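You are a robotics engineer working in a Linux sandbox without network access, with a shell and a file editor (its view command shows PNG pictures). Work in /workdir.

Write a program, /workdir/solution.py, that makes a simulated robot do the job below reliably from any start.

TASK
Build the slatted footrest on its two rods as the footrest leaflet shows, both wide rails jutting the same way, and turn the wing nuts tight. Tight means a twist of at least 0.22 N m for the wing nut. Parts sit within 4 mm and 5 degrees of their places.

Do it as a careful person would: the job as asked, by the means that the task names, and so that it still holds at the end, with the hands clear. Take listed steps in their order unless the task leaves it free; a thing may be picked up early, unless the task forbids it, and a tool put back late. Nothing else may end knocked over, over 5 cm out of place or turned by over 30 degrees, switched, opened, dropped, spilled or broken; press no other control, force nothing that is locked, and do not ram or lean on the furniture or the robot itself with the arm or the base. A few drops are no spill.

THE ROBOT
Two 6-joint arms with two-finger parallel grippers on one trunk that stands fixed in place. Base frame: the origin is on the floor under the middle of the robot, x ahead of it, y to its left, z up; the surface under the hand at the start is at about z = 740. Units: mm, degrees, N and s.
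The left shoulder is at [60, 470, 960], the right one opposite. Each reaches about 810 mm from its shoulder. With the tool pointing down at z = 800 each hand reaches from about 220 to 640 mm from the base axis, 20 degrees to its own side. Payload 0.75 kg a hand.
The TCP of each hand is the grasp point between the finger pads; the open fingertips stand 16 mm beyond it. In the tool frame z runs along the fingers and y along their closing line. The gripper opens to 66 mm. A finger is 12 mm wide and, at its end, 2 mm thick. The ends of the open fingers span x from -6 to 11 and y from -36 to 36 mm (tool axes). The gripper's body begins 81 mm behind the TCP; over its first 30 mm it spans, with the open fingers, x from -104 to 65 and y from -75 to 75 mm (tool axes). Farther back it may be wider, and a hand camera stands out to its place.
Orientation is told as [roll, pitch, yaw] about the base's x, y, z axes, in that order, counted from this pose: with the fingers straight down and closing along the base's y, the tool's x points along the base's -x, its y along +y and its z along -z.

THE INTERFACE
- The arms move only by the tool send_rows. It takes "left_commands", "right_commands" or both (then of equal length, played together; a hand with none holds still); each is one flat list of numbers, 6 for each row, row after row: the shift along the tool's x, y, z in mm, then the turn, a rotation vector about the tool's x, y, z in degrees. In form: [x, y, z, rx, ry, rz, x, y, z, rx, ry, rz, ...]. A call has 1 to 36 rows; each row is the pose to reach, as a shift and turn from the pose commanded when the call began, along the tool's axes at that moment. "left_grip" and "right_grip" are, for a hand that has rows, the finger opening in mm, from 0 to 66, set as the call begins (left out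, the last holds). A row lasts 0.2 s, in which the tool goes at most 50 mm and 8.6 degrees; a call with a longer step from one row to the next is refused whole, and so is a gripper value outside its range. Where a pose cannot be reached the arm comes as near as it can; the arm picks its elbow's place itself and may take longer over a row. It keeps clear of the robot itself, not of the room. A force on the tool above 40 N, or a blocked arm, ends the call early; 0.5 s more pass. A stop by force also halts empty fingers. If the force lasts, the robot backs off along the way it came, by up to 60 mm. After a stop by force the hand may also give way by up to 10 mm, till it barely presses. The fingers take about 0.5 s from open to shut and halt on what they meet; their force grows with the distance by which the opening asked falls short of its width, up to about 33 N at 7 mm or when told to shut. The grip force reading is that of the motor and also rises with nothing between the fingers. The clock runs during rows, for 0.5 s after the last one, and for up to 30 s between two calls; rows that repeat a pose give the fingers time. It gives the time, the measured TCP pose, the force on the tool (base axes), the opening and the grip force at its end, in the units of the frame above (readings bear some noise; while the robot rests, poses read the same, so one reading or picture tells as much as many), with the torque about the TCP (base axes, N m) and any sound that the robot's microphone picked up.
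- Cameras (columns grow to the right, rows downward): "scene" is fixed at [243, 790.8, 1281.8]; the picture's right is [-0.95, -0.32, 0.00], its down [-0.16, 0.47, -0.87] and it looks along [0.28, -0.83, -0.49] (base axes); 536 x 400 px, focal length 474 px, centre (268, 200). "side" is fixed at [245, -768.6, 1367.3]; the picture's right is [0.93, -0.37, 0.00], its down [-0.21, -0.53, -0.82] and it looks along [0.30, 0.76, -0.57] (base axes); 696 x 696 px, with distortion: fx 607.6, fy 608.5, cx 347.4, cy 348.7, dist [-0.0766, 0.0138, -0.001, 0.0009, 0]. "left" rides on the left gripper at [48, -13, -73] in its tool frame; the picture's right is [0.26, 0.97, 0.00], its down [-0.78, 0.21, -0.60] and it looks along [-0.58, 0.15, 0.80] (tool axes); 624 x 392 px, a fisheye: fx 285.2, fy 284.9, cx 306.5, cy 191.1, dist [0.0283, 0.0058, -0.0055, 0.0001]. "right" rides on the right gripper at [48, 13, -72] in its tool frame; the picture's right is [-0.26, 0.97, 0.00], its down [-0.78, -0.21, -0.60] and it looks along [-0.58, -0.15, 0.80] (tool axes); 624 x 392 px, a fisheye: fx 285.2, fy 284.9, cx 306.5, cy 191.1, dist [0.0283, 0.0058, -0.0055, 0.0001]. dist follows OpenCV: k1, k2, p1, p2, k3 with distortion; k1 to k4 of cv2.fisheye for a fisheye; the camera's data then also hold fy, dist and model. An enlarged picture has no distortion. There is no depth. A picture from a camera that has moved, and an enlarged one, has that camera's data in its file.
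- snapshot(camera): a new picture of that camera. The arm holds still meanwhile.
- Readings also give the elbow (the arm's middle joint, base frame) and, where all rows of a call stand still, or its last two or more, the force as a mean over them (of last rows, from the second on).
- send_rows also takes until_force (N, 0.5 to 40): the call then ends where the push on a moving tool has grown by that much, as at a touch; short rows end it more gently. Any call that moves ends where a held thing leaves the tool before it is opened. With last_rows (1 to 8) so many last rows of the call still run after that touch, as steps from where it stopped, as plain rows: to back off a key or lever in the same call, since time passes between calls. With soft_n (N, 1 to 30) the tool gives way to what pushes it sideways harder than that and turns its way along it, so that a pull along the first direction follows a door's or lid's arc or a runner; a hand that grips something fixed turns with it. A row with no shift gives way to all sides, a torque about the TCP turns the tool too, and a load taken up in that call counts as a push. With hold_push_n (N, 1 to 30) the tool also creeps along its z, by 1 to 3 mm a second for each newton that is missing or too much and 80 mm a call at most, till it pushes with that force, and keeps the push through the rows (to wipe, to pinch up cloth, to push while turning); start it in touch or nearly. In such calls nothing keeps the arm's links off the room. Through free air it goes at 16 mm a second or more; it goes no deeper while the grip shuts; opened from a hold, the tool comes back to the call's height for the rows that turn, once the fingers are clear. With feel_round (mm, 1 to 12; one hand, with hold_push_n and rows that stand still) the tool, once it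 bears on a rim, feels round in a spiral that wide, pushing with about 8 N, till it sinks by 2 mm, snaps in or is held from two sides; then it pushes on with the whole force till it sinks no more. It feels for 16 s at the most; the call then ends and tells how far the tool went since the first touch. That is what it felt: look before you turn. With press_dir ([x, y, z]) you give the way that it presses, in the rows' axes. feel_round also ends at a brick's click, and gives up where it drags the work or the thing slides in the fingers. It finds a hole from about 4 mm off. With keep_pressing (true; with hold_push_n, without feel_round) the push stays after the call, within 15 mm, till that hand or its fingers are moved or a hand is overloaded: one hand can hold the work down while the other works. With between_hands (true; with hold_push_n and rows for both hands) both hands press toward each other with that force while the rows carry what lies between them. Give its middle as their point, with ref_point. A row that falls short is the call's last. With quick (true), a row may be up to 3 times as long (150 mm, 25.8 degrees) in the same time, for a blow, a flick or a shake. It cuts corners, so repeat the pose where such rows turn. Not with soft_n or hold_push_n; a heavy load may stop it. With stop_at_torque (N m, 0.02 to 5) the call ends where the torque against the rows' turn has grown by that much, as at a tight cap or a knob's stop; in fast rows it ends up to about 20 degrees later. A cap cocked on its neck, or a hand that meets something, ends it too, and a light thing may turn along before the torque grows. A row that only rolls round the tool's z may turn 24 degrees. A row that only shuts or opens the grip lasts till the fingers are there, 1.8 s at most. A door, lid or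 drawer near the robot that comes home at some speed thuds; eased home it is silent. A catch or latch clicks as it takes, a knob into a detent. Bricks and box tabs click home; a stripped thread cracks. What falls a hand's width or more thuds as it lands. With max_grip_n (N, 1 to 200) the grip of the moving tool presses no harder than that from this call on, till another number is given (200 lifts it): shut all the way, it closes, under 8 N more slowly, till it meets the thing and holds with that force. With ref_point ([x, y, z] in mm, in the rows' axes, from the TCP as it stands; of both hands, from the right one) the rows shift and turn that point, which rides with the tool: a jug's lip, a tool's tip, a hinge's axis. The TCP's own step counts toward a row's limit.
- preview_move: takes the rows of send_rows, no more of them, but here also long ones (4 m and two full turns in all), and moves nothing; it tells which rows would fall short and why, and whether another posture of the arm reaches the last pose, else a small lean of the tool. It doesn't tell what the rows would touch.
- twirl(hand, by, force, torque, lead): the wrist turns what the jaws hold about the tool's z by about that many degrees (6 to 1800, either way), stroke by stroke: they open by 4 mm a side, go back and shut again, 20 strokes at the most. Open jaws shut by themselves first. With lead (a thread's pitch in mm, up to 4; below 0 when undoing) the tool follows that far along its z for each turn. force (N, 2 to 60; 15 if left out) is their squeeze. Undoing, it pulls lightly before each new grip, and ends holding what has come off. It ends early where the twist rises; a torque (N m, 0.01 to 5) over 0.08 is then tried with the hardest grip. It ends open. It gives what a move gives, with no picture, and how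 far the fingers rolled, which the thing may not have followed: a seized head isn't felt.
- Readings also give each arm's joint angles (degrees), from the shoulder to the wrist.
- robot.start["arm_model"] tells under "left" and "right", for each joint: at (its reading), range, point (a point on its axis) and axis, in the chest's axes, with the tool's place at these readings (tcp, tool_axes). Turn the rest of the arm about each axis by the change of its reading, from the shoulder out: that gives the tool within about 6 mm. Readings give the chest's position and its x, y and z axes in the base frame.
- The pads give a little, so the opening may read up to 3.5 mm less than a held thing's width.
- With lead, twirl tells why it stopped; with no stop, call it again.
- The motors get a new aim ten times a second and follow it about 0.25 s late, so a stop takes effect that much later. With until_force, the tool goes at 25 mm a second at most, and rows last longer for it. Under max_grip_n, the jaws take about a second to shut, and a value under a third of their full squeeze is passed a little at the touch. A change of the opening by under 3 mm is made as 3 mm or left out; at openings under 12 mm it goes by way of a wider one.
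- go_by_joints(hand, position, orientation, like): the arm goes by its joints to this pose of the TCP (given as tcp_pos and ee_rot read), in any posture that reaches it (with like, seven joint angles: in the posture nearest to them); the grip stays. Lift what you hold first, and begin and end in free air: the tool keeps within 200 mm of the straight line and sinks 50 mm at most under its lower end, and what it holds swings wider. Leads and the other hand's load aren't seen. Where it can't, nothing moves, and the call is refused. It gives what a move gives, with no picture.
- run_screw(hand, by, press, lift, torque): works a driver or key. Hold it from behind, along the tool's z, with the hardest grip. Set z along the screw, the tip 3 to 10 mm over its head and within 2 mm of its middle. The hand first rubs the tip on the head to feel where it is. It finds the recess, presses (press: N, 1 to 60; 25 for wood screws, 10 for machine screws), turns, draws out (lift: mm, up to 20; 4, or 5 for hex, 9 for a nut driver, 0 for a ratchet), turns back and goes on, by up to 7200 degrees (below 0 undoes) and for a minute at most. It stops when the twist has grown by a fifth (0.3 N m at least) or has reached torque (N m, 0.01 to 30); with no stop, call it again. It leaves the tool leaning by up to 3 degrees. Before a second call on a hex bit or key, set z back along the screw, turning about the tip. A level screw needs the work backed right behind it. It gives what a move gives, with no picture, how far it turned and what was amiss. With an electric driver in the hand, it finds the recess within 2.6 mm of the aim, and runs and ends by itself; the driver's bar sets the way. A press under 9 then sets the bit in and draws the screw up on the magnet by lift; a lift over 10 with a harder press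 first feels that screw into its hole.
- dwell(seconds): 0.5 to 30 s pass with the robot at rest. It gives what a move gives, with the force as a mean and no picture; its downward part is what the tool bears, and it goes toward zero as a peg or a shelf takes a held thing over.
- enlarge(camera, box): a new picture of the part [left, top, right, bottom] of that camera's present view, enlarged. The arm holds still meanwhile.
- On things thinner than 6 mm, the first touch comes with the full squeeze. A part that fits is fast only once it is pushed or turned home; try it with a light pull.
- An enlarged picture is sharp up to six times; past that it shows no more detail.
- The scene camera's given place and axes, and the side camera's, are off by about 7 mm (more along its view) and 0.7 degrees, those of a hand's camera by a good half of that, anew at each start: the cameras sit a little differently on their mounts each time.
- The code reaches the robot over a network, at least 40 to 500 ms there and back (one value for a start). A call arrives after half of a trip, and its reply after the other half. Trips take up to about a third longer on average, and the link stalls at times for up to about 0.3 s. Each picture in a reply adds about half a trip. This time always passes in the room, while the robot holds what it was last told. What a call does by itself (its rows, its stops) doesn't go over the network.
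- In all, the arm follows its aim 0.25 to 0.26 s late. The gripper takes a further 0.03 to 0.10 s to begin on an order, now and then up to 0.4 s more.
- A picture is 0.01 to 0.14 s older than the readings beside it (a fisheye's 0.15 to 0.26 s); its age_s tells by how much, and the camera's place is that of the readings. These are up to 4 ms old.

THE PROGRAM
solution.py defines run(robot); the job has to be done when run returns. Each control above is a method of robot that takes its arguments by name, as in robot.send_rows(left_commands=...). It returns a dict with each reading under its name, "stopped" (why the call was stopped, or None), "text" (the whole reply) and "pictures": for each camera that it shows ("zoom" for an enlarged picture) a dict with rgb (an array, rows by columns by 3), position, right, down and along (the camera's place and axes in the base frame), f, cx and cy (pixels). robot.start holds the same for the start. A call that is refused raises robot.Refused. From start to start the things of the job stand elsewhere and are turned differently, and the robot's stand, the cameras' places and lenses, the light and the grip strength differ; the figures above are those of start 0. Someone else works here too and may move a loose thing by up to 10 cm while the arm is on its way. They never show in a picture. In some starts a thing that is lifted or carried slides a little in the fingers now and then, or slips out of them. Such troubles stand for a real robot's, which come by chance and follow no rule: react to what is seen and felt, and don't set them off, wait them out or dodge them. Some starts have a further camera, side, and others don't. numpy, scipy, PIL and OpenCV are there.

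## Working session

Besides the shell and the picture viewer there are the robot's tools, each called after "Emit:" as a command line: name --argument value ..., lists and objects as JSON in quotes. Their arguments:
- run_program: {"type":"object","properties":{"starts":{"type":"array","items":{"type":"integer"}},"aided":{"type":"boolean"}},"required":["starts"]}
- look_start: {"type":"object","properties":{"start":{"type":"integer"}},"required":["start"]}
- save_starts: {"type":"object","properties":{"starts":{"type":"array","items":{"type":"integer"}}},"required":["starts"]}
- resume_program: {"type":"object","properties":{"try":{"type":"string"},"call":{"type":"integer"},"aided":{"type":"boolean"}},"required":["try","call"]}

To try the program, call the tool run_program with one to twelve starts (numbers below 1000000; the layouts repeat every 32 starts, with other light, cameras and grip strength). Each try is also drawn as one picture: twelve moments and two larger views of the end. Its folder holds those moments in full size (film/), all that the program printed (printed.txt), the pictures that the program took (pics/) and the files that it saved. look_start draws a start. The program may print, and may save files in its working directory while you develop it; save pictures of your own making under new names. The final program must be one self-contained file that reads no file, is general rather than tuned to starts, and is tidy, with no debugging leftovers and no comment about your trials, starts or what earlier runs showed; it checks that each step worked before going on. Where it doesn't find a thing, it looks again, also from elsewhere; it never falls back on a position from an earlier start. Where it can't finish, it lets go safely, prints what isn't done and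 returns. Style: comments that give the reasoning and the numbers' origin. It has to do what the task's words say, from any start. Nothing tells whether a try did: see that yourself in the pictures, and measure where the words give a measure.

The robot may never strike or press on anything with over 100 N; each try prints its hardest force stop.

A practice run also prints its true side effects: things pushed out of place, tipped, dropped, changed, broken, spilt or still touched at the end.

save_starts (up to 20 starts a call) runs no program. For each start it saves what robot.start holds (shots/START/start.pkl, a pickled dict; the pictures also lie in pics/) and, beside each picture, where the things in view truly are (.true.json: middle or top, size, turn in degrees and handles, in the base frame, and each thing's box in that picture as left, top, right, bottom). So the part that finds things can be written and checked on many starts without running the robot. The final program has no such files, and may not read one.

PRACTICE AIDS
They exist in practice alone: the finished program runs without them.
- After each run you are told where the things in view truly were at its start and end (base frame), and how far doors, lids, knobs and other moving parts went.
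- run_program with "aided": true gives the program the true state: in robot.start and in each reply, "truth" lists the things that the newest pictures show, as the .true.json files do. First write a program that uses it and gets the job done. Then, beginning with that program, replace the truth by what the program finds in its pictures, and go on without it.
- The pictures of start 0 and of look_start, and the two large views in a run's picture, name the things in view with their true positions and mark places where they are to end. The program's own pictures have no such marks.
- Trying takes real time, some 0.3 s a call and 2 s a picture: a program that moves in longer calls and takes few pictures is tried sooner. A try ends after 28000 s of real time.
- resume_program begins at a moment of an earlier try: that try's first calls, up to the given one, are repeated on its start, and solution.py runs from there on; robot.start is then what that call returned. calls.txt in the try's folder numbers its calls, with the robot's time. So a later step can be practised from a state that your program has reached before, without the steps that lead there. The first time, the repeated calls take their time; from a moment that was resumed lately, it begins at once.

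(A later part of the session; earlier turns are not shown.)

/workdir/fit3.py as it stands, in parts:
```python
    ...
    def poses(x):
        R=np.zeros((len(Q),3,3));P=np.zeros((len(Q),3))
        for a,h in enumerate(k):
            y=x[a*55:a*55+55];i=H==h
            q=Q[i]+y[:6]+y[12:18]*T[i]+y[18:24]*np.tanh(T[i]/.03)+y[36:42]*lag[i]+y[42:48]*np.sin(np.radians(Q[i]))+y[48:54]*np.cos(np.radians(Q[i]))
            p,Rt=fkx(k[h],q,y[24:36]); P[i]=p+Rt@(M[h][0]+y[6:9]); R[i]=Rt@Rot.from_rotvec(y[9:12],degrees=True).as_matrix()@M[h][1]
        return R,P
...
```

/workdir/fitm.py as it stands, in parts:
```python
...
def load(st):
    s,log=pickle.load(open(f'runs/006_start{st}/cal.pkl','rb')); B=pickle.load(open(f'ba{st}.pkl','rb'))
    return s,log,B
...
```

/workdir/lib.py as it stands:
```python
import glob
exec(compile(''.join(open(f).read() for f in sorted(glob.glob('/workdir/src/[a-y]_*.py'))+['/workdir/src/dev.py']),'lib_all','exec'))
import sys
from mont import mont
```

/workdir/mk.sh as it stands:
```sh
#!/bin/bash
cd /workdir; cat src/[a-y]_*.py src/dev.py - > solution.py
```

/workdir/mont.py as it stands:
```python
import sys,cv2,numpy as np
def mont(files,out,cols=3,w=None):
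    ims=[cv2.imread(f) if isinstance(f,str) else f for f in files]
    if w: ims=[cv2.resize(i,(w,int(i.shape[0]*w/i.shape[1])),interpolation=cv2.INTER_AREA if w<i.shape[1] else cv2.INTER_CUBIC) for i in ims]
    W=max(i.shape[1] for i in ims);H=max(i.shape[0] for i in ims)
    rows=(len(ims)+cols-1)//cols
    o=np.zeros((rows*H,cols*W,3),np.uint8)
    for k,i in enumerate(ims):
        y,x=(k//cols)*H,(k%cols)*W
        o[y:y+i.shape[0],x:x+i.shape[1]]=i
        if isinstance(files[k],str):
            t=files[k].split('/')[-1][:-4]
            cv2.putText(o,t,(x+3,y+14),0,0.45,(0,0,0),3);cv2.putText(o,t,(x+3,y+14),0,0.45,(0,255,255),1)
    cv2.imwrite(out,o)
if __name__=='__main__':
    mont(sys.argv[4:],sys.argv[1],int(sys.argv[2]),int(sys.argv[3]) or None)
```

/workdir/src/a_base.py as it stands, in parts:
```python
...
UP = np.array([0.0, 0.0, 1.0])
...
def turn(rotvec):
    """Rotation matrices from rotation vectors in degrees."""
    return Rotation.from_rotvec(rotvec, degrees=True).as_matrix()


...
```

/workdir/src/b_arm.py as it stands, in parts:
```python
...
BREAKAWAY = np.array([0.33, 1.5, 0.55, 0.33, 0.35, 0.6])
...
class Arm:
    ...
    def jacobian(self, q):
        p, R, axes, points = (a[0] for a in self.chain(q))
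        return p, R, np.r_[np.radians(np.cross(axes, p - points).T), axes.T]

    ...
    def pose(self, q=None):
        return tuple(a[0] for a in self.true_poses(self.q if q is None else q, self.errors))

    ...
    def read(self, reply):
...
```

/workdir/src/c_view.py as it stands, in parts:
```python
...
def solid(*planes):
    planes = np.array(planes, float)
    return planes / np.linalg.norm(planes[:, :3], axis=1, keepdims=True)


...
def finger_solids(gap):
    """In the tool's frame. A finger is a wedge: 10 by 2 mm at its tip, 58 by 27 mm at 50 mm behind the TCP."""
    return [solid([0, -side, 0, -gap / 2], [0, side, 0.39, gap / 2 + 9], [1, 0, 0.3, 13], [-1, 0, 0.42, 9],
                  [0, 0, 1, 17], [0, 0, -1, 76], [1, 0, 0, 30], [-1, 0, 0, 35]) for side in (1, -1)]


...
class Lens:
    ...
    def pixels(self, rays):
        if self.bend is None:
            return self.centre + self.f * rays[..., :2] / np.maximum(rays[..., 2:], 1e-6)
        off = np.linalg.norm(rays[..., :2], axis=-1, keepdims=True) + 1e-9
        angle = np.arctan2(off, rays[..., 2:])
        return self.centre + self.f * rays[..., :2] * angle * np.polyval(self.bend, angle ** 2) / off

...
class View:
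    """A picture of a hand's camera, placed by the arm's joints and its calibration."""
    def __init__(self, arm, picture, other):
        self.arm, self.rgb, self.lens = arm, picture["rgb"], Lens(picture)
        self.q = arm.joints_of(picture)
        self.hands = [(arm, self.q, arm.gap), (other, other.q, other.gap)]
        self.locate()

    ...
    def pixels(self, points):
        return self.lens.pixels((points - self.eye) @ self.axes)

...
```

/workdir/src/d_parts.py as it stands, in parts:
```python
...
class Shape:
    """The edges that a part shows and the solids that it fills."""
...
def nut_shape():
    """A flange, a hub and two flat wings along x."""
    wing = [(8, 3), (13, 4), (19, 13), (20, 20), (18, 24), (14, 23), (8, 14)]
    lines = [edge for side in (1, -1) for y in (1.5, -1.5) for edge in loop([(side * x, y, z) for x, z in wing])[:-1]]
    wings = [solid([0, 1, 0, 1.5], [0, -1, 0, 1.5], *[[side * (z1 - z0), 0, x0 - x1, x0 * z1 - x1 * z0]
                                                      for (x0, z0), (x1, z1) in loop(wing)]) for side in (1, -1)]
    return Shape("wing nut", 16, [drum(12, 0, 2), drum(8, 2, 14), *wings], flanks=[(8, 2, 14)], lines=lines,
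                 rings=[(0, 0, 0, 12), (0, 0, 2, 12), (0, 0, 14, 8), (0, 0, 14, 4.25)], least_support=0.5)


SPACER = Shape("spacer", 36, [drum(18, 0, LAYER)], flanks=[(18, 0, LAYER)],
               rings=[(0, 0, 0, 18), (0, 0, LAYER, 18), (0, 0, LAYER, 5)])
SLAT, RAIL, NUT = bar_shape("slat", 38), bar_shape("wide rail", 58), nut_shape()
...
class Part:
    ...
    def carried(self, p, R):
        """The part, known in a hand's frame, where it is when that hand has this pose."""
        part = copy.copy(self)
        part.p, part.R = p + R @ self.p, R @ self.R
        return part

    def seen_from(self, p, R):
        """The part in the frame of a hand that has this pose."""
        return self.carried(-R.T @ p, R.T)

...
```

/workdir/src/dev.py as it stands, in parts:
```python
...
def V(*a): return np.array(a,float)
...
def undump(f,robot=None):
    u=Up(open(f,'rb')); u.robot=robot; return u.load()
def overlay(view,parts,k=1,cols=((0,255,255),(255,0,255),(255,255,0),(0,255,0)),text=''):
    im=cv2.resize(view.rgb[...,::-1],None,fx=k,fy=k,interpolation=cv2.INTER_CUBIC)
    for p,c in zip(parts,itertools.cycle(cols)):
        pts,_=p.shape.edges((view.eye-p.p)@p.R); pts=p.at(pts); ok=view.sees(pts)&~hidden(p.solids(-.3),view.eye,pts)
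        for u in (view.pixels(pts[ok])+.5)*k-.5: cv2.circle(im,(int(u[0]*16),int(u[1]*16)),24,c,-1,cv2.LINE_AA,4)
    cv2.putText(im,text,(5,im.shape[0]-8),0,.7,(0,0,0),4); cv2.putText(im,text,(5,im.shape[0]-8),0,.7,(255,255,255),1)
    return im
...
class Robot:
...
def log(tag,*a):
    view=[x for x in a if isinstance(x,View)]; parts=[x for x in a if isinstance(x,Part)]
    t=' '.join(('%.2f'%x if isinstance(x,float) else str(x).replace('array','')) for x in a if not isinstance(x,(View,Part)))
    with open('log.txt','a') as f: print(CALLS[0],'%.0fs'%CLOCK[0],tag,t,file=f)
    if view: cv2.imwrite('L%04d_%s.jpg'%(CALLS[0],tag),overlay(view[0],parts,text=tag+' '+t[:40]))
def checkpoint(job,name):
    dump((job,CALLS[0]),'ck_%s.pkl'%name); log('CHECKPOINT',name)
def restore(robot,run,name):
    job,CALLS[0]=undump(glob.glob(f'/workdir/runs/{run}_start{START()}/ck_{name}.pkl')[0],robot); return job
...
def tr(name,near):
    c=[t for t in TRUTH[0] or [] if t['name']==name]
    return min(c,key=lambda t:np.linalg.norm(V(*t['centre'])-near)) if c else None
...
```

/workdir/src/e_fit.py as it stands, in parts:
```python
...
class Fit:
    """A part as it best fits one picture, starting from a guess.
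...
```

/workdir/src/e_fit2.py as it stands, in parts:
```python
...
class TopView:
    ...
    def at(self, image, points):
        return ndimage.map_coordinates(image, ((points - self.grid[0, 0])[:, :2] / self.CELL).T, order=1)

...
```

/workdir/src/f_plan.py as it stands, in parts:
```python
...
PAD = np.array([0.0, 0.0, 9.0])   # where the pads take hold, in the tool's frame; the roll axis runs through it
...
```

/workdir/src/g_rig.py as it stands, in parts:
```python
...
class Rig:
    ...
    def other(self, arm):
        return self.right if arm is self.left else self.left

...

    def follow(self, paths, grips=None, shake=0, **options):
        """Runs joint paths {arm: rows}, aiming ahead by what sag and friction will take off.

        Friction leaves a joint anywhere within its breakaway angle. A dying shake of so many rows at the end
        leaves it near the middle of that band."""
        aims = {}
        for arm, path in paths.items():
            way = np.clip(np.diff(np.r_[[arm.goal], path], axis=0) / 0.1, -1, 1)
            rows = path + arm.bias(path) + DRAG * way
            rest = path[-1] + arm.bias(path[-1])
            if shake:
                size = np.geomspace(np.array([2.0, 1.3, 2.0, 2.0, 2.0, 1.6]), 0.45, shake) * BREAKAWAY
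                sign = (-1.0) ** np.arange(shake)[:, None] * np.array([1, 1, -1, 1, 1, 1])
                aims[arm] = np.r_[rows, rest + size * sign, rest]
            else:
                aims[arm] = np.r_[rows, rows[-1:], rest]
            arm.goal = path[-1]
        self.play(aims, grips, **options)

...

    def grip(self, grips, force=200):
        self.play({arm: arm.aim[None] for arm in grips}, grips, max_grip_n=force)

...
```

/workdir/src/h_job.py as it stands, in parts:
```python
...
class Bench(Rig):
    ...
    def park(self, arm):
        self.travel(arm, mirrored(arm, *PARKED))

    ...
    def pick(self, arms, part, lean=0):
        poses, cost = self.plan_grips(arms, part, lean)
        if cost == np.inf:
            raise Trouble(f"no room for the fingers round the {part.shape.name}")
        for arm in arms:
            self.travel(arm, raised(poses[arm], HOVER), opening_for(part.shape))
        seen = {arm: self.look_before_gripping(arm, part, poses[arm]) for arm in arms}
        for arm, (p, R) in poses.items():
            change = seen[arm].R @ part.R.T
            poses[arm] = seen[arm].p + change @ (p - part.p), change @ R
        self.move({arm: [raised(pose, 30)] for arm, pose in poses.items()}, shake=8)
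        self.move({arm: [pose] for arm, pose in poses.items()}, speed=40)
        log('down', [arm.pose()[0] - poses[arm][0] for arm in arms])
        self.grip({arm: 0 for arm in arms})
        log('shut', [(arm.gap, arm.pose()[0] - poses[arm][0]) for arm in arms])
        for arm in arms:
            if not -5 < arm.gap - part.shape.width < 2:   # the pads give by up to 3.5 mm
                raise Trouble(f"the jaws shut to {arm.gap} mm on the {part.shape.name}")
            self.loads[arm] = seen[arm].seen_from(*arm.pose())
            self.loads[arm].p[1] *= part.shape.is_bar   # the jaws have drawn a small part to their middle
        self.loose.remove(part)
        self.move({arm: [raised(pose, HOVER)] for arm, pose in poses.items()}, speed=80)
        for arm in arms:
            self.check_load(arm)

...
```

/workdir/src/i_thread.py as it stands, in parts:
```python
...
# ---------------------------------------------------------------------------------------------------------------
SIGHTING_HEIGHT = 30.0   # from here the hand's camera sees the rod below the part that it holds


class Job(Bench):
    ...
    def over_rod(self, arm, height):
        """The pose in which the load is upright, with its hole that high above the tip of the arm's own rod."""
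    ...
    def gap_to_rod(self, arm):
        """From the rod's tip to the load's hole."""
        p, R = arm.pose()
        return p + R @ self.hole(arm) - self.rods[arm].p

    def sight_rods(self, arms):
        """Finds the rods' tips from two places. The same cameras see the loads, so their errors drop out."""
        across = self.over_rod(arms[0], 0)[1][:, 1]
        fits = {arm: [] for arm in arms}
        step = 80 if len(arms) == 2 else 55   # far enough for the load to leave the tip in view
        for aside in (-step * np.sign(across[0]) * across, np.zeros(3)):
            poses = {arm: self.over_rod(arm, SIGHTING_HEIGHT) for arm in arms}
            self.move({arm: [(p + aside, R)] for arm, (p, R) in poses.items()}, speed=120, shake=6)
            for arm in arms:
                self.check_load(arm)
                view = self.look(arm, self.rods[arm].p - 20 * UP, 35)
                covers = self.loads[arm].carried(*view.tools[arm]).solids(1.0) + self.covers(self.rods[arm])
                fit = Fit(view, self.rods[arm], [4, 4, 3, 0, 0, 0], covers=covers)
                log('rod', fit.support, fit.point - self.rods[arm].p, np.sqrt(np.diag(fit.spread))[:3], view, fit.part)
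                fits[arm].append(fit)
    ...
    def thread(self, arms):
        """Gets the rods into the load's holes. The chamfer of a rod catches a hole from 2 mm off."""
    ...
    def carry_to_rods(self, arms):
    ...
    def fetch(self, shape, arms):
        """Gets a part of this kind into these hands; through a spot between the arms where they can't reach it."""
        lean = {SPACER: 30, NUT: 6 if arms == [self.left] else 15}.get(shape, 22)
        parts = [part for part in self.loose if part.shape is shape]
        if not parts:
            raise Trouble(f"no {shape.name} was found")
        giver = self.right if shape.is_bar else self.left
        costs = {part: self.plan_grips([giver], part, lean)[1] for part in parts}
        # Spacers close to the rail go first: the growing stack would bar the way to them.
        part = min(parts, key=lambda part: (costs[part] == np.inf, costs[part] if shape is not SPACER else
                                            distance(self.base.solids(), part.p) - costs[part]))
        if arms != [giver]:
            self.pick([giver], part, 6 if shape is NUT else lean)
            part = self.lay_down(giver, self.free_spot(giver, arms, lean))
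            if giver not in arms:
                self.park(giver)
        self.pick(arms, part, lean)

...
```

View /workdir/v/a.png

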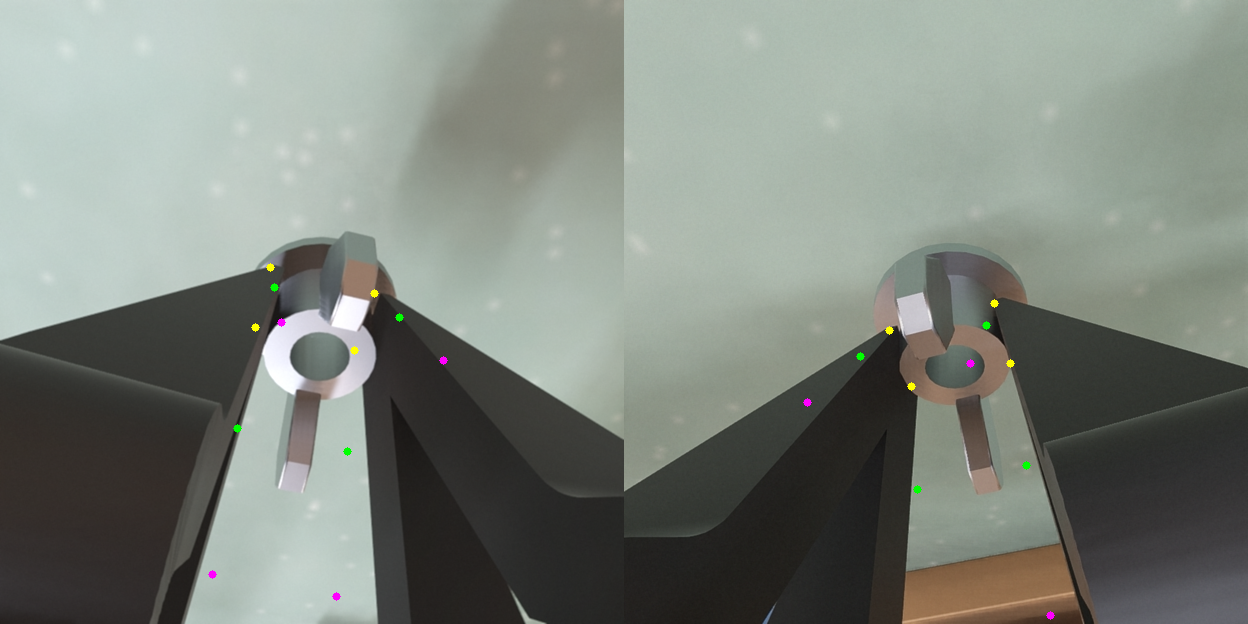

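View /workdir/start0/pics/000_side.png

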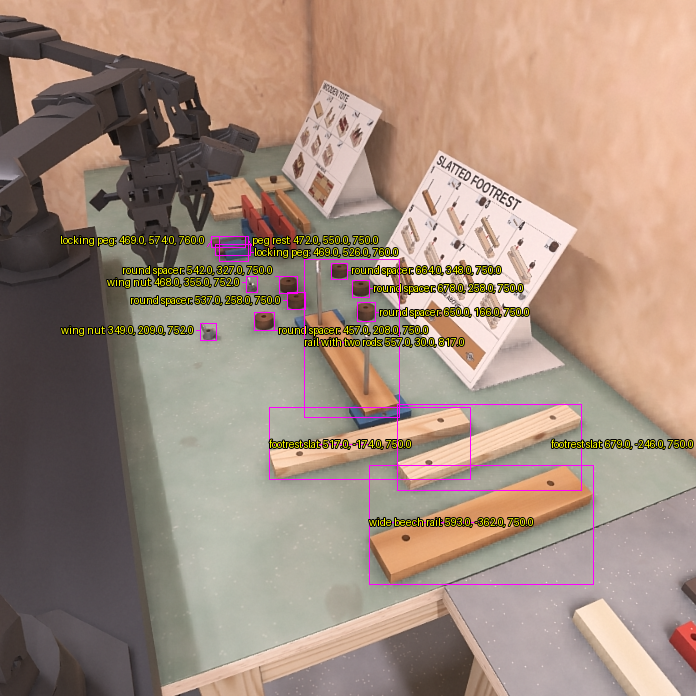

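```bash
cd /workdir && python3 - <<'E'
import re
s=open('src/c_view.py').read()
s=s.replace("""        self.hands = [(arm, self.q, arm.gap), (other, other.q, other.gap)]
""","""        # The pads of a hand that grips are pressed in, so the gap reads short and would mask what it holds.
        self.hands = [(arm, self.q, arm.gap + 4 * (arm.squeeze > 3)), (other, other.q, other.gap)]
""")
open('src/c_view.py','w').write(s)
E
./mk.sh <<'E'
def tnut(m,a):
    t=tr('wing nut',m.rods[a].p); return t and (t['centre'],t['yaw'],{k:v for k,v in t.items() if k not in('centre','yaw','name','box','size')})
def run(robot):
    m=restore(Robot(robot),'022','nuts'); L,R=m.arms
    print(L.squeeze,R.squeeze)
    try:
        m.park(R)
        for a in (L,R):
            m.carry_to_rods([a]); m.thread([a]); print(a.side,m.gap_to_rod(a),a.q,a.aim,a.force,tnut(m,a)); checkpoint(m,a.side)
    except Trouble as t: print('Trouble',t); log('Trouble',str(t))
E
tail -n 3 runs/022_start0/calls.txt | cut -c1-200; cat runs/022_start0/log.txt | tail -n 12
```

```text
384 820.6 s send_rows
385 821.1 s enlarge
386 825.3 s send_rows
365 779s load wing nut 0.66 [1.66 0.13 0.05] [-1.84 -1.26 -1.31] up [-0.02  0.03  1.  ]
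367 783s load wing nut 0.72 [ 0.02 -0.01  0.03] [-0.23 -0.5  -0.14] up [-0.01  0.01  1.  ]
368 786s laid [ 0.51 -3.43  0.06] [-0.01  0.01  1.  ]
373 798s hover wing nut 0.68 0.68 [-0.23 -2.43  0.91]
375 804s down [([1.41, 0.84, 4.78])]
376 805s shut [(14.8, ([1.89, 1.14, 4.89]))]
378 807s load wing nut 0.66 [1.5  0.13 0.39] [ 0.7  -0.66 -1.52] up [-0. -0.  1.]
380 812s hover wing nut 0.68 0.68 [0.6  0.47 0.24]
382 817s down [([ 0.57, -0.79,  1.05])]
383 819s shut [(14.8, ([ 0.57, -0.7 ,  1.05]))]
385 821s load wing nut 0.70 [ 1.48 -0.92 -0.63] [-2.24  1.01  0.16] up [0.02 0.04 1.  ]
386 825s CHECKPOINT nuts
```

Emit:
resume_program --try "022_start0" --call 386 --aided true

```text
start 0: the program ran to its end; ended at 842 s after 8 calls; force stops 0; side effects: foot nut1 is still touched; foot nut2 is still touched; picture: runs/023_start0/film.png
truly, at the start (base frame, mm): round spacer middle [457.0, 208.0, 750.0], turned 80.0 degrees; round spacer middle [542.0, 327.0, 750.0], turned 96.0 degrees; footrest slat middle [517.0, -174.0, 750.0], turned 177.0 degrees; round spacer middle [650.0, 166.0, 750.0], turned 105.0 degrees; round spacer middle [537.0, 258.0, 750.0], turned 115.0 degrees; footrest slat middle [679.0, -246.0, 750.0], turned -177.0 degrees; round spacer middle [678.0, 258.0, 750.0], turned 101.0 degrees; round spacer middle [664.0, 348.0, 750.0], turned 115.0 degrees; wide beech rail middle [593.0, -362.0, 750.0], turned -178.0 degrees; wing nut middle [349.0, 209.0, 752.0], turned 120.0 degrees; wing nut middle [468.0, 355.0, 752.0], turned 92.0 degrees; rail with two rods middle [557.0, 30.0, 817.0], turned -90.0 degrees; locking peg middle [469.0, 526.0, 760.0], turned 90.0 degrees; peg rest middle [472.0, 550.0, 750.0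], turned -90.0 degrees; locking peg middle [469.0, 574.0, 760.0], turned 90.0 degrees
truly, at the end (base frame, mm): round spacer middle [546.0, -81.0, 770.0], turned 63.0 degrees; round spacer middle [547.0, 139.0, 850.0], turned 80.0 degrees; footrest slat middle [546.0, 29.0, 790.0], turned -90.0 degrees; round spacer middle [547.0, 140.0, 770.0], turned 123.0 degrees; round spacer middle [546.0, 139.0, 810.0], turned 81.0 degrees; footrest slat middle [546.0, 29.0, 830.0], turned -90.0 degrees; round spacer middle [546.0, -80.0, 810.0], turned 40.0 degrees; round spacer middle [546.0, -80.0, 850.0], turned 58.0 degrees; wide beech rail middle [556.0, 29.0, 870.0], turned -90.0 degrees; wing nut middle [328.0, -380.0, 947.0], turned -160.0 degrees; wing nut middle [540.0, 139.0, 934.0], turned 152.0 degrees; rail with two rods middle [556.0, 30.0, 817.0], turned -90.0 degrees; footrest leaflet middle [813.0, 93.0, 873.0], turned -90.0 degrees; pale trial block middle [632.0, -575.0, 750.0], turned -90.0 degrees; locking peg middle [469.0, 526.0, 760.0], turned 90.0 degrees
32.9 32.9
Trouble the left rod is not where it was
```

```bash
cd /workdir && cat runs/023_start0/log.txt; python3 mont.py v/a.png 2 620 runs/023_start0/L*.jpg
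```

```text
390 836s load wing nut 0.63 [ 0.23 -0.01 -0.45] [ 1.13 -0.52 -5.23] up [-0.02 -0.02  1.  ]
391 836s rod 0.78 [-2.25  1.74  2.04] [1.52 0.47 2.03]
393 841s load wing nut 0.64 [ 0.05 -0.02 -0.11] [ 0.09 -0.16  0.11] up [-0.   -0.01  1.  ]
394 841s rod 0.00 [0. 0. 0.] [4. 4. 3.]
394 841s Trouble the left rod is not where it was
```

View /workdir/v/a.png

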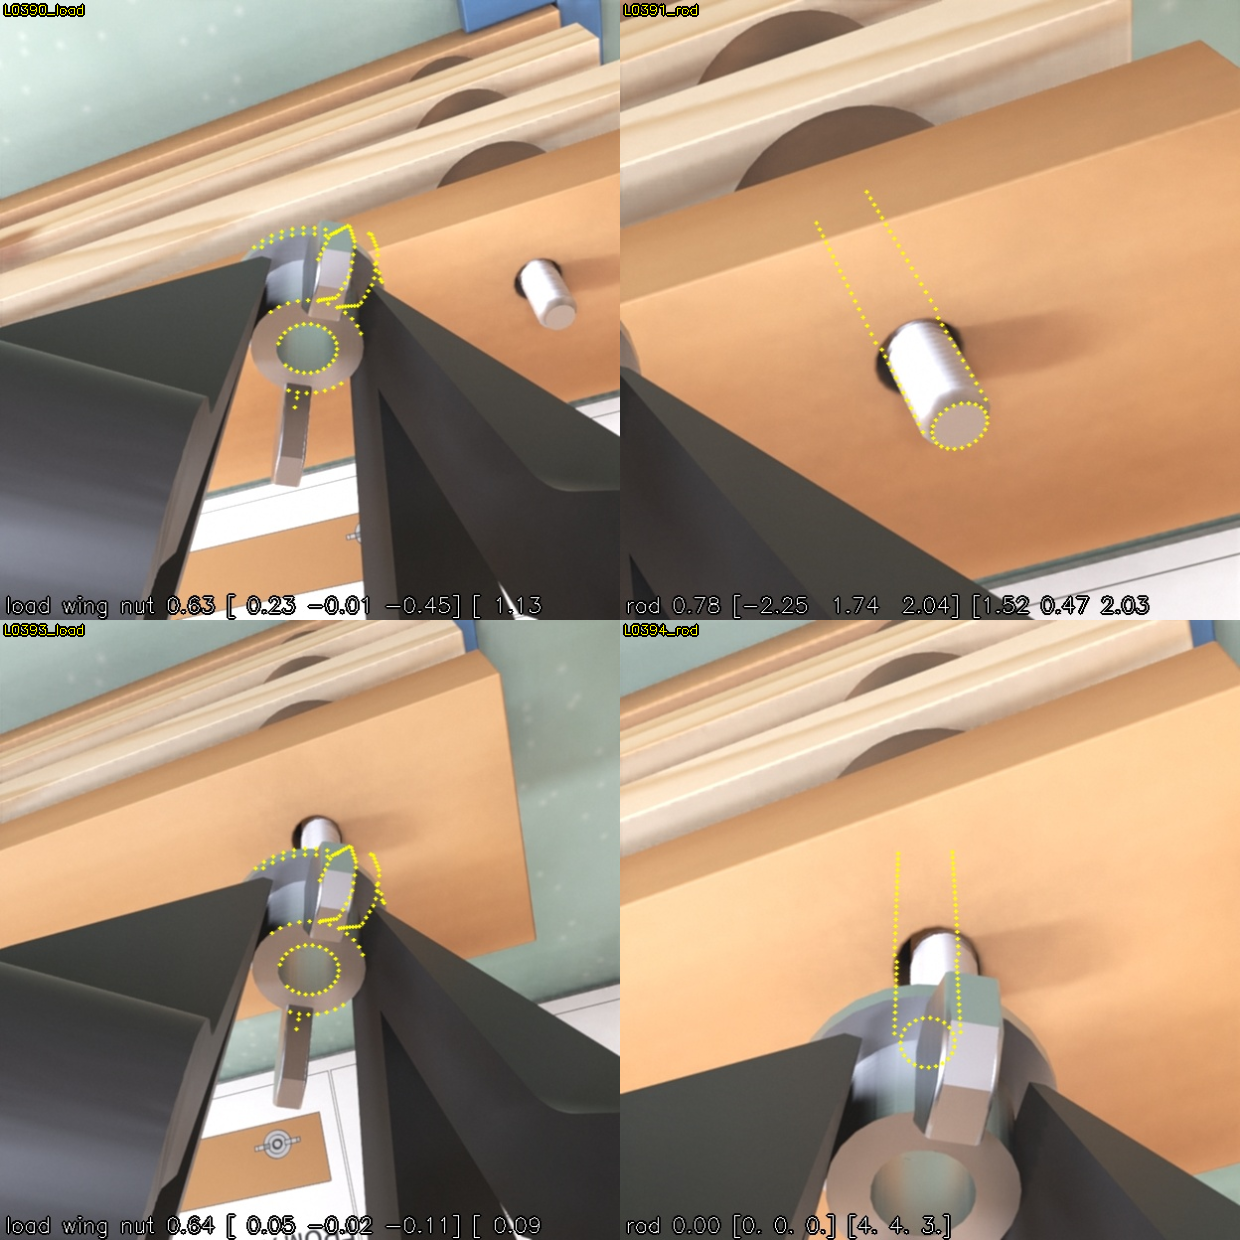

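```bash
cd /workdir && python3 - <<'E'
s=open('src/c_view.py').read()
s=s.replace("""        # The pads of a hand that grips are pressed in, so the gap reads short and would mask what it holds.
        self.hands = [(arm, self.q, arm.gap + 4 * (arm.squeeze > 3)), (other, other.q, other.gap)]
""","""        self.hands = [(arm, self.q, arm.gap), (other, other.q, other.gap)]
""")
s=s.replace("""    return [solid([0, -side, 0, -gap / 2], [0, side, 0.39, gap / 2 + 9], [1, 0, 0.3, 13], [-1, 0, 0.42, 9],
                  [0, 0, 1, 17], [0, 0, -1, 76], [1, 0, 0, 30], [-1, 0, 0, 35]) for side in (1, -1)]""",
"""    return [solid([0, -side, -0.08, -gap / 2 - 1.4], [0, side, 0.39, gap / 2 + 9], [1, 0, 0.3, 13], [-1, 0, 0.42, 9],
                  [0, 0, 1, 17], [0, 0, -1, 76], [1, 0, 0, 30], [-1, 0, 0, 35]) for side in (1, -1)]""")
open('src/c_view.py','w').write(s)
E
cat > t12.py <<'E'
from lib import *
def pic(f):
    d=json.load(open(f[:-4]+'.json')); d={k:(np.array(v) if isinstance(v,list) else v) for k,v in d.items()}; d['rgb']=cv2.imread(f)[...,::-1].copy(); return d
m,_=undump('runs/022_start0/ck_nuts.pkl'); fs=sorted(glob.glob('runs/022_start0/pics/*.png')); f3=sorted(glob.glob('runs/023_start0/pics/*.png')); print(f3[-5:])
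out=[]
for f,a in ((fs[-1],m.left),(fs[-3],m.right),(f3[-2],m.left)):
    a.q=a.at.copy(); a.gap=14.8; v=View(a,pic(f),m.other(a)); pose=v.tools[a]
    part=m.loads[a].carried(*pose)
    for k in range(2):
        fit=Fit(v,part,[3,3,3,3,3,6],10*UP); part=fit.part
    l=part.seen_from(*pose); print(fit.support,l.p,l.R[:,2],l.R[:,0],np.sqrt(np.diag(fit.spread)))
    c=v.pixels(part.at(12*UP)).astype(int); im=overlay(v,[part],k=3); out.append(im[3*(c[1]-130):3*(c[1]+170),3*(c[0]-90):3*(c[0]+90)])
mont(out,'v/a.png',3)
E
python3 t12.py
```

```text
['runs/023_start0/pics/440_zoom.png', 'runs/023_start0/pics/441_zoom.png', 'runs/023_start0/pics/443_zoom.png', 'runs/023_start0/pics/444_zoom.png']
0.7339522888067349 [ 0.58  1.05 23.05] [-0.05  0.03 -1.  ] [ 1.   -0.   -0.05] [0.13 0.38 0.61 0.92 0.58 0.34]
0.6723510821677807 [ 4.52 -0.   27.75] [-0.25 -0.01 -0.97] [ 0.97  0.02 -0.25] [0.46 0.15 0.6  0.54 1.08 0.39]
0.4840678715630476 [ 0.84  1.09 22.43] [-0.02  0.08 -1.  ] [ 1.   -0.   -0.02] [0.36 0.16 0.64 0.62 0.82 0.35]
```

View /workdir/v/a.png

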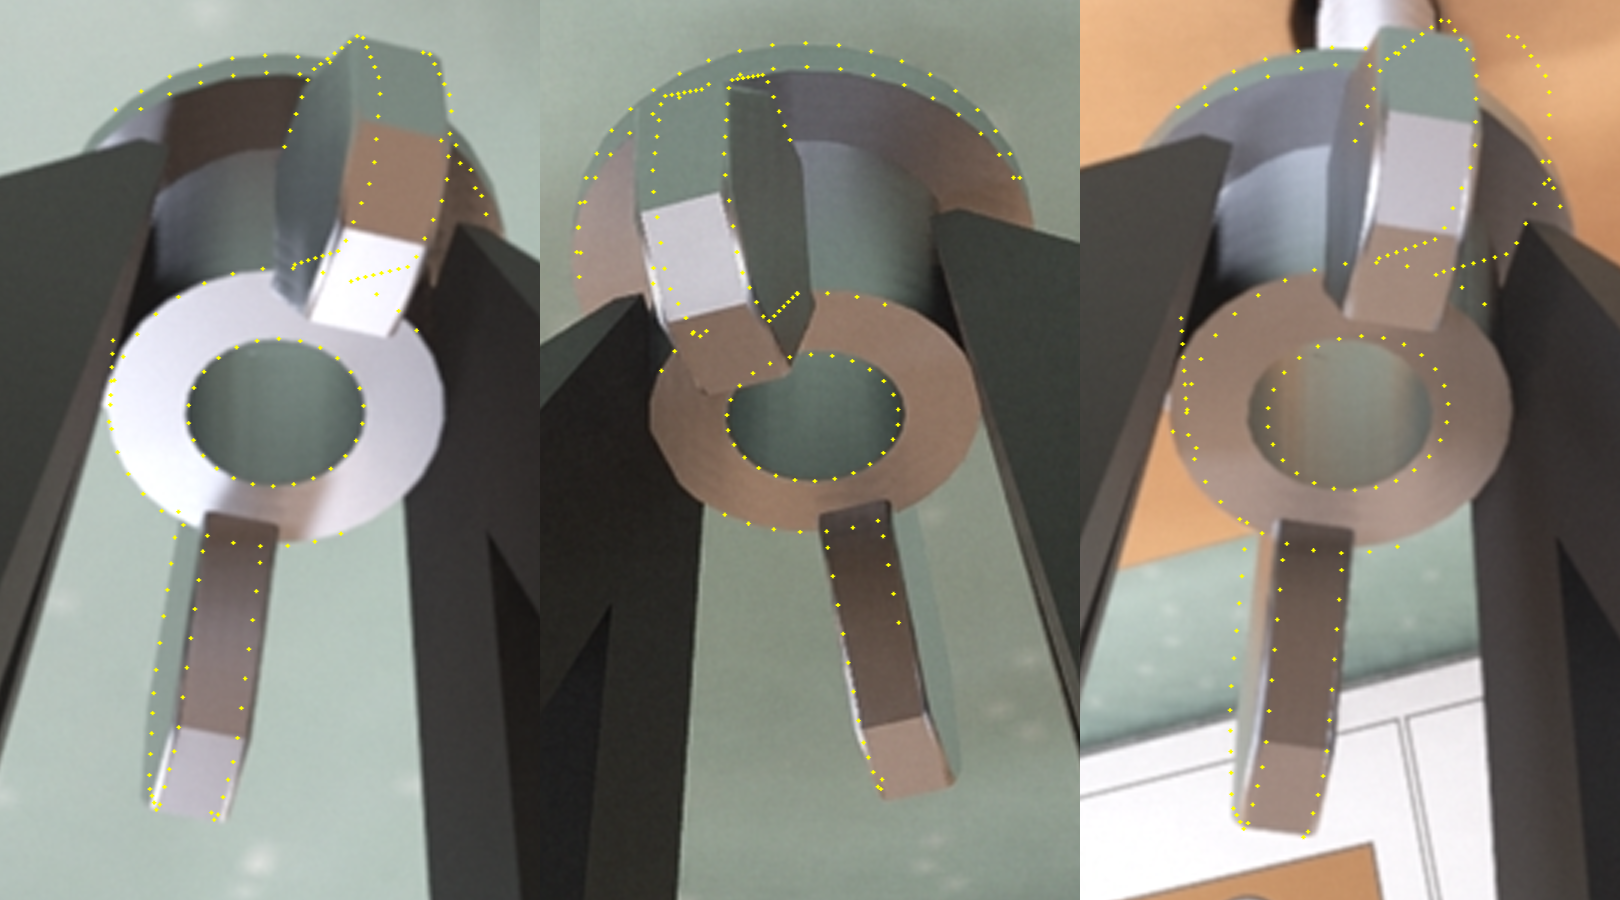

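```bash
cd /workdir && cat >> t12.py <<'E'
RING=Shape("r",16,NUT.solids,flanks=[(8,2,14)],rings=[(0,0,0,12),(0,0,2,12),(0,0,14,8),(0,0,14,4.25)])
obs=[dict(n={'a':[(360,37),(437,55)],'b':[(355,120),(447,137)],'c':[(340,228),(422,245)],'d':[(310,320),(395,337)],'e':[(275,285),None]},f={'e':[(205,512),(278,527)],'d':[(178,727),(245,738)],'c':[(155,812),(228,822)]}),
dict(n={'a':[(637,105),(725,78)],'b':[(642,213),(720,193)],'c':[(668,320),(748,302)],'d':[(703,393),(790,373)],'e':[None,(815,305)],'g':[None,(770,85)],'h':[None,(800,155)]},f={'e':[(820,517),(890,502)],'d':[(860,730),(925,715)],'c':[(885,797),(953,780)]}),
dict(n={'a':[(1385,27),(1470,37)],'b':[(1385,112),(1472,123)],'c':[(1372,225),(1457,237)],'d':[(1347,317),(1438,332)],'e':[(1325,280),None]},f={'e':[(1278,518),(1352,532)],'d':[(1258,742),(1332,750)],'c':[(1240,828),(1315,835)]})]
data=[]
for i,(f,a) in enumerate(((fs[-1],m.left),(fs[-3],m.right),(f3[-2],m.left))):
    a.q=a.at.copy(); a.gap=14.8; v=View(a,pic(f),m.other(a)); pose=v.tools[a]
    part=m.loads[a].carried(*pose)
    for k in range(2): part=Fit(v,part,[3,3,3,3,3,6],10*UP).part
    c=v.pixels(part.at(12*UP)).astype(int); org=V(3*(c[0]-90)-540*i,3*(c[1]-130))
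    part=copy.copy(m.loads[a].carried(*pose)); part.shape=RING
    for k in range(3): fit=Fit(v,part,[2,2,2,2,2,0],10*UP); part=fit.part
    l=part.seen_from(*pose); print('ring',fit.support,l.p,l.R[:,2],np.sqrt(np.diag(fit.spread)))
    data.append((v,part,org,fit.spread))
names='abcdegh'; x0=np.r_[np.ravel([(19,13),(20,20),(18,24),(14,23),(7,14),(13,4),(8,3)]),1.8,np.zeros(18)]
def res(x):
    r=[]; W=dict(zip(names,x[:14].reshape(-1,2)))
    for i,((v,part,org,S),o) in enumerate(zip(data,obs)):
        d=x[15+6*i:21+6*i]; R=turn(d[3:])@part.R; c=part.at(10*UP)+d[:3]
        r+=list(np.linalg.cholesky(np.linalg.inv(S[:5,:5])).T@d[:5])
        for side,sx in(('n',1),('f',-1)):
            for k,pp in o[side].items():
                for sy,u in zip((1,-1),pp):
                    if u is not None: r+=list((((v.pixels(c+R@V(sx*W[k][0],sy*x[14],W[k][1]-10))+.5)*3-.5)-org-u)/3)
    return np.array(r)
s=least_squares(res,x0); print(dict(zip(names,s.x[:14].reshape(-1,2).round(1).tolist())),s.x[14],s.x[15:].reshape(3,6),np.abs(s.fun).max(),s.fun.std())
print(np.sqrt(np.diag(np.linalg.inv(s.jac.T@s.jac)))[:15])
E
python3 t12.py
```

```text
['runs/023_start0/pics/440_zoom.png', 'runs/023_start0/pics/441_zoom.png', 'runs/023_start0/pics/443_zoom.png', 'runs/023_start0/pics/444_zoom.png']
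0.7339522888067349 [ 0.58  1.05 23.05] [-0.05  0.03 -1.  ] [ 1.   -0.   -0.05] [0.13 0.38 0.61 0.92 0.58 0.34]
0.6723510821677807 [ 4.52 -0.   27.75] [-0.25 -0.01 -0.97] [ 0.97  0.02 -0.25] [0.46 0.15 0.6  0.54 1.08 0.39]
0.4840678715630476 [ 0.84  1.09 22.43] [-0.02  0.08 -1.  ] [ 1.   -0.   -0.02] [0.36 0.16 0.64 0.62 0.82 0.35]
ring 0.8499305607229448 [ 0.82  1.74 23.  ] [-0.06 -0.02 -1.  ] [0.14 0.41 0.65 1.01 1.04 0.  ]
ring 0.7476411129807435 [ 4.46 -0.13 27.68] [-0.24  0.01 -0.97] [0.47 0.17 0.61 1.   1.16 0.  ]
ring 0.7654655865194615 [ 0.68  1.69 23.38] [-0.06 -0.01 -1.  ] [0.38 0.17 0.68 1.   1.07 0.  ]
{'a': [19.9, 14.9], 'b': [19.6, 22.1], 'c': [16.6, 25.3], 'd': [11.8, 24.4], 'e': [6.8, 13.7], 'g': [12.0, 3.6], 'h': [7.0, 2.4]} 1.7775784904779848 [[ 0.02 -0.01 -0.    0.34  1.02  0.85]
 [ 0.09  0.08 -0.11  0.21 -0.58  1.6 ]
 [-0.16  0.04  0.24 -0.2   0.72  5.28]] 1.675412150431157 0.7421775373454309
[0.25 0.37 0.26 0.34 0.2  0.17 0.15 0.18 0.09 0.13 0.67 1.05 0.76 1.11 0.02]
```

```bash
cd /workdir && python3 - <<'E'
s=open('src/d_parts.py').read()
s=s.replace("wing = [(8, 3), (13, 4), (19, 13), (20, 20), (18, 24), (14, 23), (8, 14)]","wing = [(7, 2), (12, 3.5), (20, 15), (19.6, 22), (16.6, 25.3), (11.8, 24.4), (7, 14)]")
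s=s.replace("for y in (1.5, -1.5)","for y in (1.8, -1.8)").replace("solid([0, 1, 0, 1.5], [0, -1, 0, 1.5]","solid([0, 1, 0, 1.8], [0, -1, 0, 1.8]")
open('src/d_parts.py','w').write(s)
s=open('src/i_thread.py').read()
s=s.replace("""SIGHTING_HEIGHT = 30.0   # from here the hand's camera sees the rod below the part that it holds
""","""def sighting_height(shape):
    \"\"\"From this far above it, the hand's camera sees a rod's tip past the part that it holds.\"\"\"
    return 45.0 if shape is NUT else 30.0
""")
s=s.replace("self.over_rod(arm, SIGHTING_HEIGHT)","self.over_rod(arm, sighting_height(self.loads[arm].shape))")
open('src/i_thread.py','w').write(s)
E
head -n 12 t12.py > t13.py; echo "mont(out,'v/a.png',3)" >> t13.py; python3 t13.py
./mk.sh <<'E'
def tnut(m,a):
    t=tr('wing nut',m.rods[a].p); return t and (t['centre'],t['yaw'],{k:v for k,v in t.items() if k not in('centre','yaw','name','box','size')})
def run(robot):
    m=restore(Robot(robot),'022','nuts'); L,R=m.arms
    try:
        m.park(R)
        for a in (L,R):
            m.carry_to_rods([a]); m.thread([a]); print(a.side,m.gap_to_rod(a),a.q,a.aim,a.force,tnut(m,a)); checkpoint(m,a.side)
    except Trouble as t: print('Trouble',t); log('Trouble',str(t))
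E
```

```text
['runs/023_start0/pics/440_zoom.png', 'runs/023_start0/pics/441_zoom.png', 'runs/023_start0/pics/443_zoom.png', 'runs/023_start0/pics/444_zoom.png']
0.8614259987804588 [ 0.85  1.59 22.97] [-0.06 -0.01 -1.  ] [ 1.   -0.01 -0.06] [0.13 0.41 0.66 1.   0.51 0.3 ]
0.7843138913216581 [ 4.5  -0.07 27.49] [-0.24  0.01 -0.97] [ 0.97 -0.   -0.24] [0.48 0.16 0.65 0.5  1.01 0.4 ]
0.8234328532006463 [ 0.75  1.53 23.16] [-0.06 -0.   -1.  ] [ 0.99 -0.09 -0.06] [0.38 0.15 0.69 0.58 1.01 0.28]
```

Emit:
resume_program --try "022_start0" --call 386 --aided true

```text
start 0: the program ran to its end; ended at 843 s after 8 calls; force stops 0; side effects: foot nut1 is still touched; foot nut2 is still touched; picture: runs/024_start0/film.png
truly, at the start (base frame, mm): round spacer middle [457.0, 208.0, 750.0], turned 80.0 degrees; round spacer middle [542.0, 327.0, 750.0], turned 96.0 degrees; footrest slat middle [517.0, -174.0, 750.0], turned 177.0 degrees; round spacer middle [650.0, 166.0, 750.0], turned 105.0 degrees; round spacer middle [537.0, 258.0, 750.0], turned 115.0 degrees; footrest slat middle [679.0, -246.0, 750.0], turned -177.0 degrees; round spacer middle [678.0, 258.0, 750.0], turned 101.0 degrees; round spacer middle [664.0, 348.0, 750.0], turned 115.0 degrees; wide beech rail middle [593.0, -362.0, 750.0], turned -178.0 degrees; wing nut middle [349.0, 209.0, 752.0], turned 120.0 degrees; wing nut middle [468.0, 355.0, 752.0], turned 92.0 degrees; rail with two rods middle [557.0, 30.0, 817.0], turned -90.0 degrees; locking peg middle [469.0, 526.0, 760.0], turned 90.0 degrees; peg rest middle [472.0, 550.0, 750.0], turned -90.0 degrees; locking peg middle [469.0, 574.0, 760.0], turned 90.0 degrees
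truly, at the end (base frame, mm): round spacer middle [546.0, -81.0, 770.0], turned 63.0 degrees; round spacer middle [547.0, 139.0, 850.0], turned 80.0 degrees; footrest slat middle [546.0, 29.0, 790.0], turned -90.0 degrees; round spacer middle [547.0, 140.0, 770.0], turned 123.0 degrees; round spacer middle [546.0, 139.0, 810.0], turned 81.0 degrees; footrest slat middle [546.0, 29.0, 830.0], turned -90.0 degrees; round spacer middle [546.0, -80.0, 810.0], turned 40.0 degrees; round spacer middle [546.0, -80.0, 850.0], turned 58.0 degrees; wide beech rail middle [556.0, 29.0, 870.0], turned -90.0 degrees; wing nut middle [328.0, -380.0, 947.0], turned -168.0 degrees; wing nut middle [535.0, 143.0, 944.0], turned 152.0 degrees; rail with two rods middle [556.0, 30.0, 817.0], turned -90.0 degrees; footrest leaflet middle [813.0, 93.0, 873.0], turned -90.0 degrees; pale trial block middle [632.0, -575.0, 750.0], turned -90.0 degrees; locking peg middle [469.0, 526.0, 760.0], turned 90.0 degrees
Trouble the left rod is not where it was
```

```bash
cd /workdir && cat runs/024_start0/log.txt; python3 mont.py v/a.png 4 400 runs/024_start0/L*.jpg; python3 - <<'E'
from lib import *
m,_=undump('runs/022_start0/ck_nuts.pkl')
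for a in m.arms: print(m.rods[a].p, m.over_rod(a,45), a.errors)
E
```

```text
390 837s load wing nut 0.83 [-0.   -0.03 -0.12] [ 0.82 -1.03  5.03] up [-0.02 -0.01  1.  ]
391 837s rod 0.79 [-2.1   1.7   2.08] [1.48 0.4  2.14]
393 841s load wing nut 0.84 [ 0.04  0.   -0.07] [ 0.04 -0.07  0.06] up [ 0.   -0.01  1.  ]
394 841s rod 0.00 [0. 0. 0.] [4. 4. 3.]
394 841s Trouble the left rod is not where it was
[552.01 139.45 895.86] (array([550.46, 138.36, 963.77]), array([[-0.83,  0.56,  0.07],
       [ 0.56,  0.83, -0.02],
       [-0.07,  0.02, -1.  ]])) [ 0.15  0.33 -0.45 -0.4  -0.76 -2.28 -0.08 -1.59 -4.79 -0.23 -0.66  0.03  2.99 -0.07  0.07]
[550.87 -77.76 895.52] (array([549.57, -78.92, 967.02]), array([[-0.76, -0.62,  0.2 ],
       [-0.6 ,  0.78,  0.15],
       [-0.25, -0.  , -0.97]])) [ 0.45  0.02 -0.01 -1.38 -1.24  3.16 -0.37  4.4  -3.77 -0.21 -0.77  0.12  2.99 -0.07  0.07]
```

View /workdir/v/a.png

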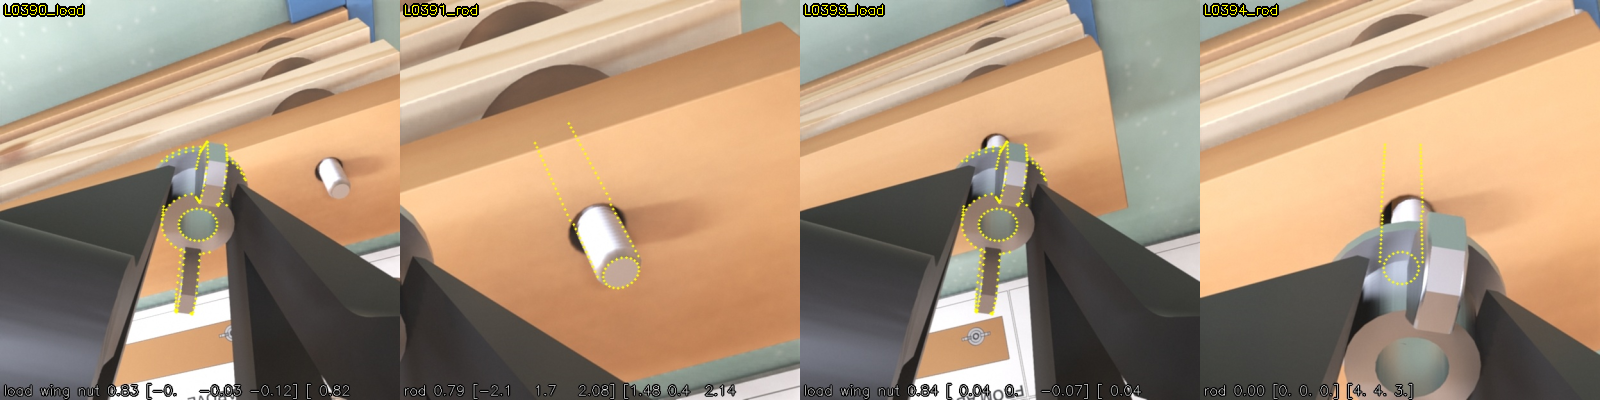

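```bash
cd /workdir && python3 - <<'E'
s=open('src/i_thread.py').read()
s=s.replace("""def sighting_height(shape):
    \"\"\"From this far above it, the hand's camera sees a rod's tip past the part that it holds.\"\"\"
    return 45.0 if shape is NUT else 30.0
""","""SIGHTING_HEIGHT = 30.0   # from here the hand's camera sees the rod below the part that it holds
""")
s=s.replace("self.over_rod(arm, sighting_height(self.loads[arm].shape))","self.over_rod(arm, SIGHTING_HEIGHT)")
s=s.replace("lean = {SPACER: 30, NUT: 6 if arms == [self.left] else 15}.get(shape, 22)","lean = {SPACER: 30, NUT: 18}.get(shape, 22)")
open('src/i_thread.py','w').write(s)
s=open('src/g_rig.py').read()
s=s.replace("def follow(self, paths, grips=None, shake=0, **options):","def follow(self, paths, grips=None, shake=0, shaken=1, **options):")
s=s.replace("0.45, shake) * BREAKAWAY\n","0.45, shake) * BREAKAWAY * shaken\n")
s=s.replace("""    def grip(self, grips, force=200):""","""    def nudge(self, poses, tolerance):
        \"\"\"Brings the pads to where they are in {arm: pose}, by the elbow and the wrist. These stick far less than
        the shoulder, and a few millimetres tilt the hand by only a degree.\"\"\"
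        light = np.array([0, 0, 1, 1, 1, 0])
        for _ in range(4):
            paths = {}
            for arm, (p, R) in poses.items():
                p_now, R_now = arm.pose()
                miss = p + R @ PAD - p_now - R_now @ PAD
                log('nudge', miss)
                if np.linalg.norm(miss) > tolerance:
                    arm.goal = arm.q.copy()
                    paths[arm] = (arm.q + np.linalg.pinv(arm.jacobian(arm.q)[2][:3] * light) @ miss.clip(-8, 8))[None]
            if not paths:
                return
            self.follow(paths, shake=8, shaken=light)

    def grip(self, grips, force=200):""")
open('src/g_rig.py','w').write(s)
s=open('src/h_job.py').read()
s=s.replace("""        log('down', [arm.pose()[0] - poses[arm][0] for arm in arms])
""","""        self.nudge(poses, 1.2 if part.shape is NUT else 3.0)
        log('down', [arm.pose()[0] - poses[arm][0] for arm in arms])
""")
open('src/h_job.py','w').write(s)
E
./mk.sh <<'E'
def tnut(m,a):
    t=tr('wing nut',m.rods[a].p); return t and (t['centre'],t['yaw'],{k:v for k,v in t.items() if k not in('centre','yaw','name','box','size')})
def run(robot):
    m=restore(Robot(robot),'022','bar2'); L,R=m.arms
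    try:
        m.fetch(NUT,[R]); m.park(R); m.fetch(NUT,[L]); checkpoint(m,'nuts')
        for a in (L,R):
            m.carry_to_rods([a]); m.thread([a]); print(a.side,m.gap_to_rod(a),a.q,a.aim,a.force,tnut(m,a)); checkpoint(m,a.side)
    except Trouble as t: print('Trouble',t); log('Trouble',str(t))
E
```

```text
(no output)
```

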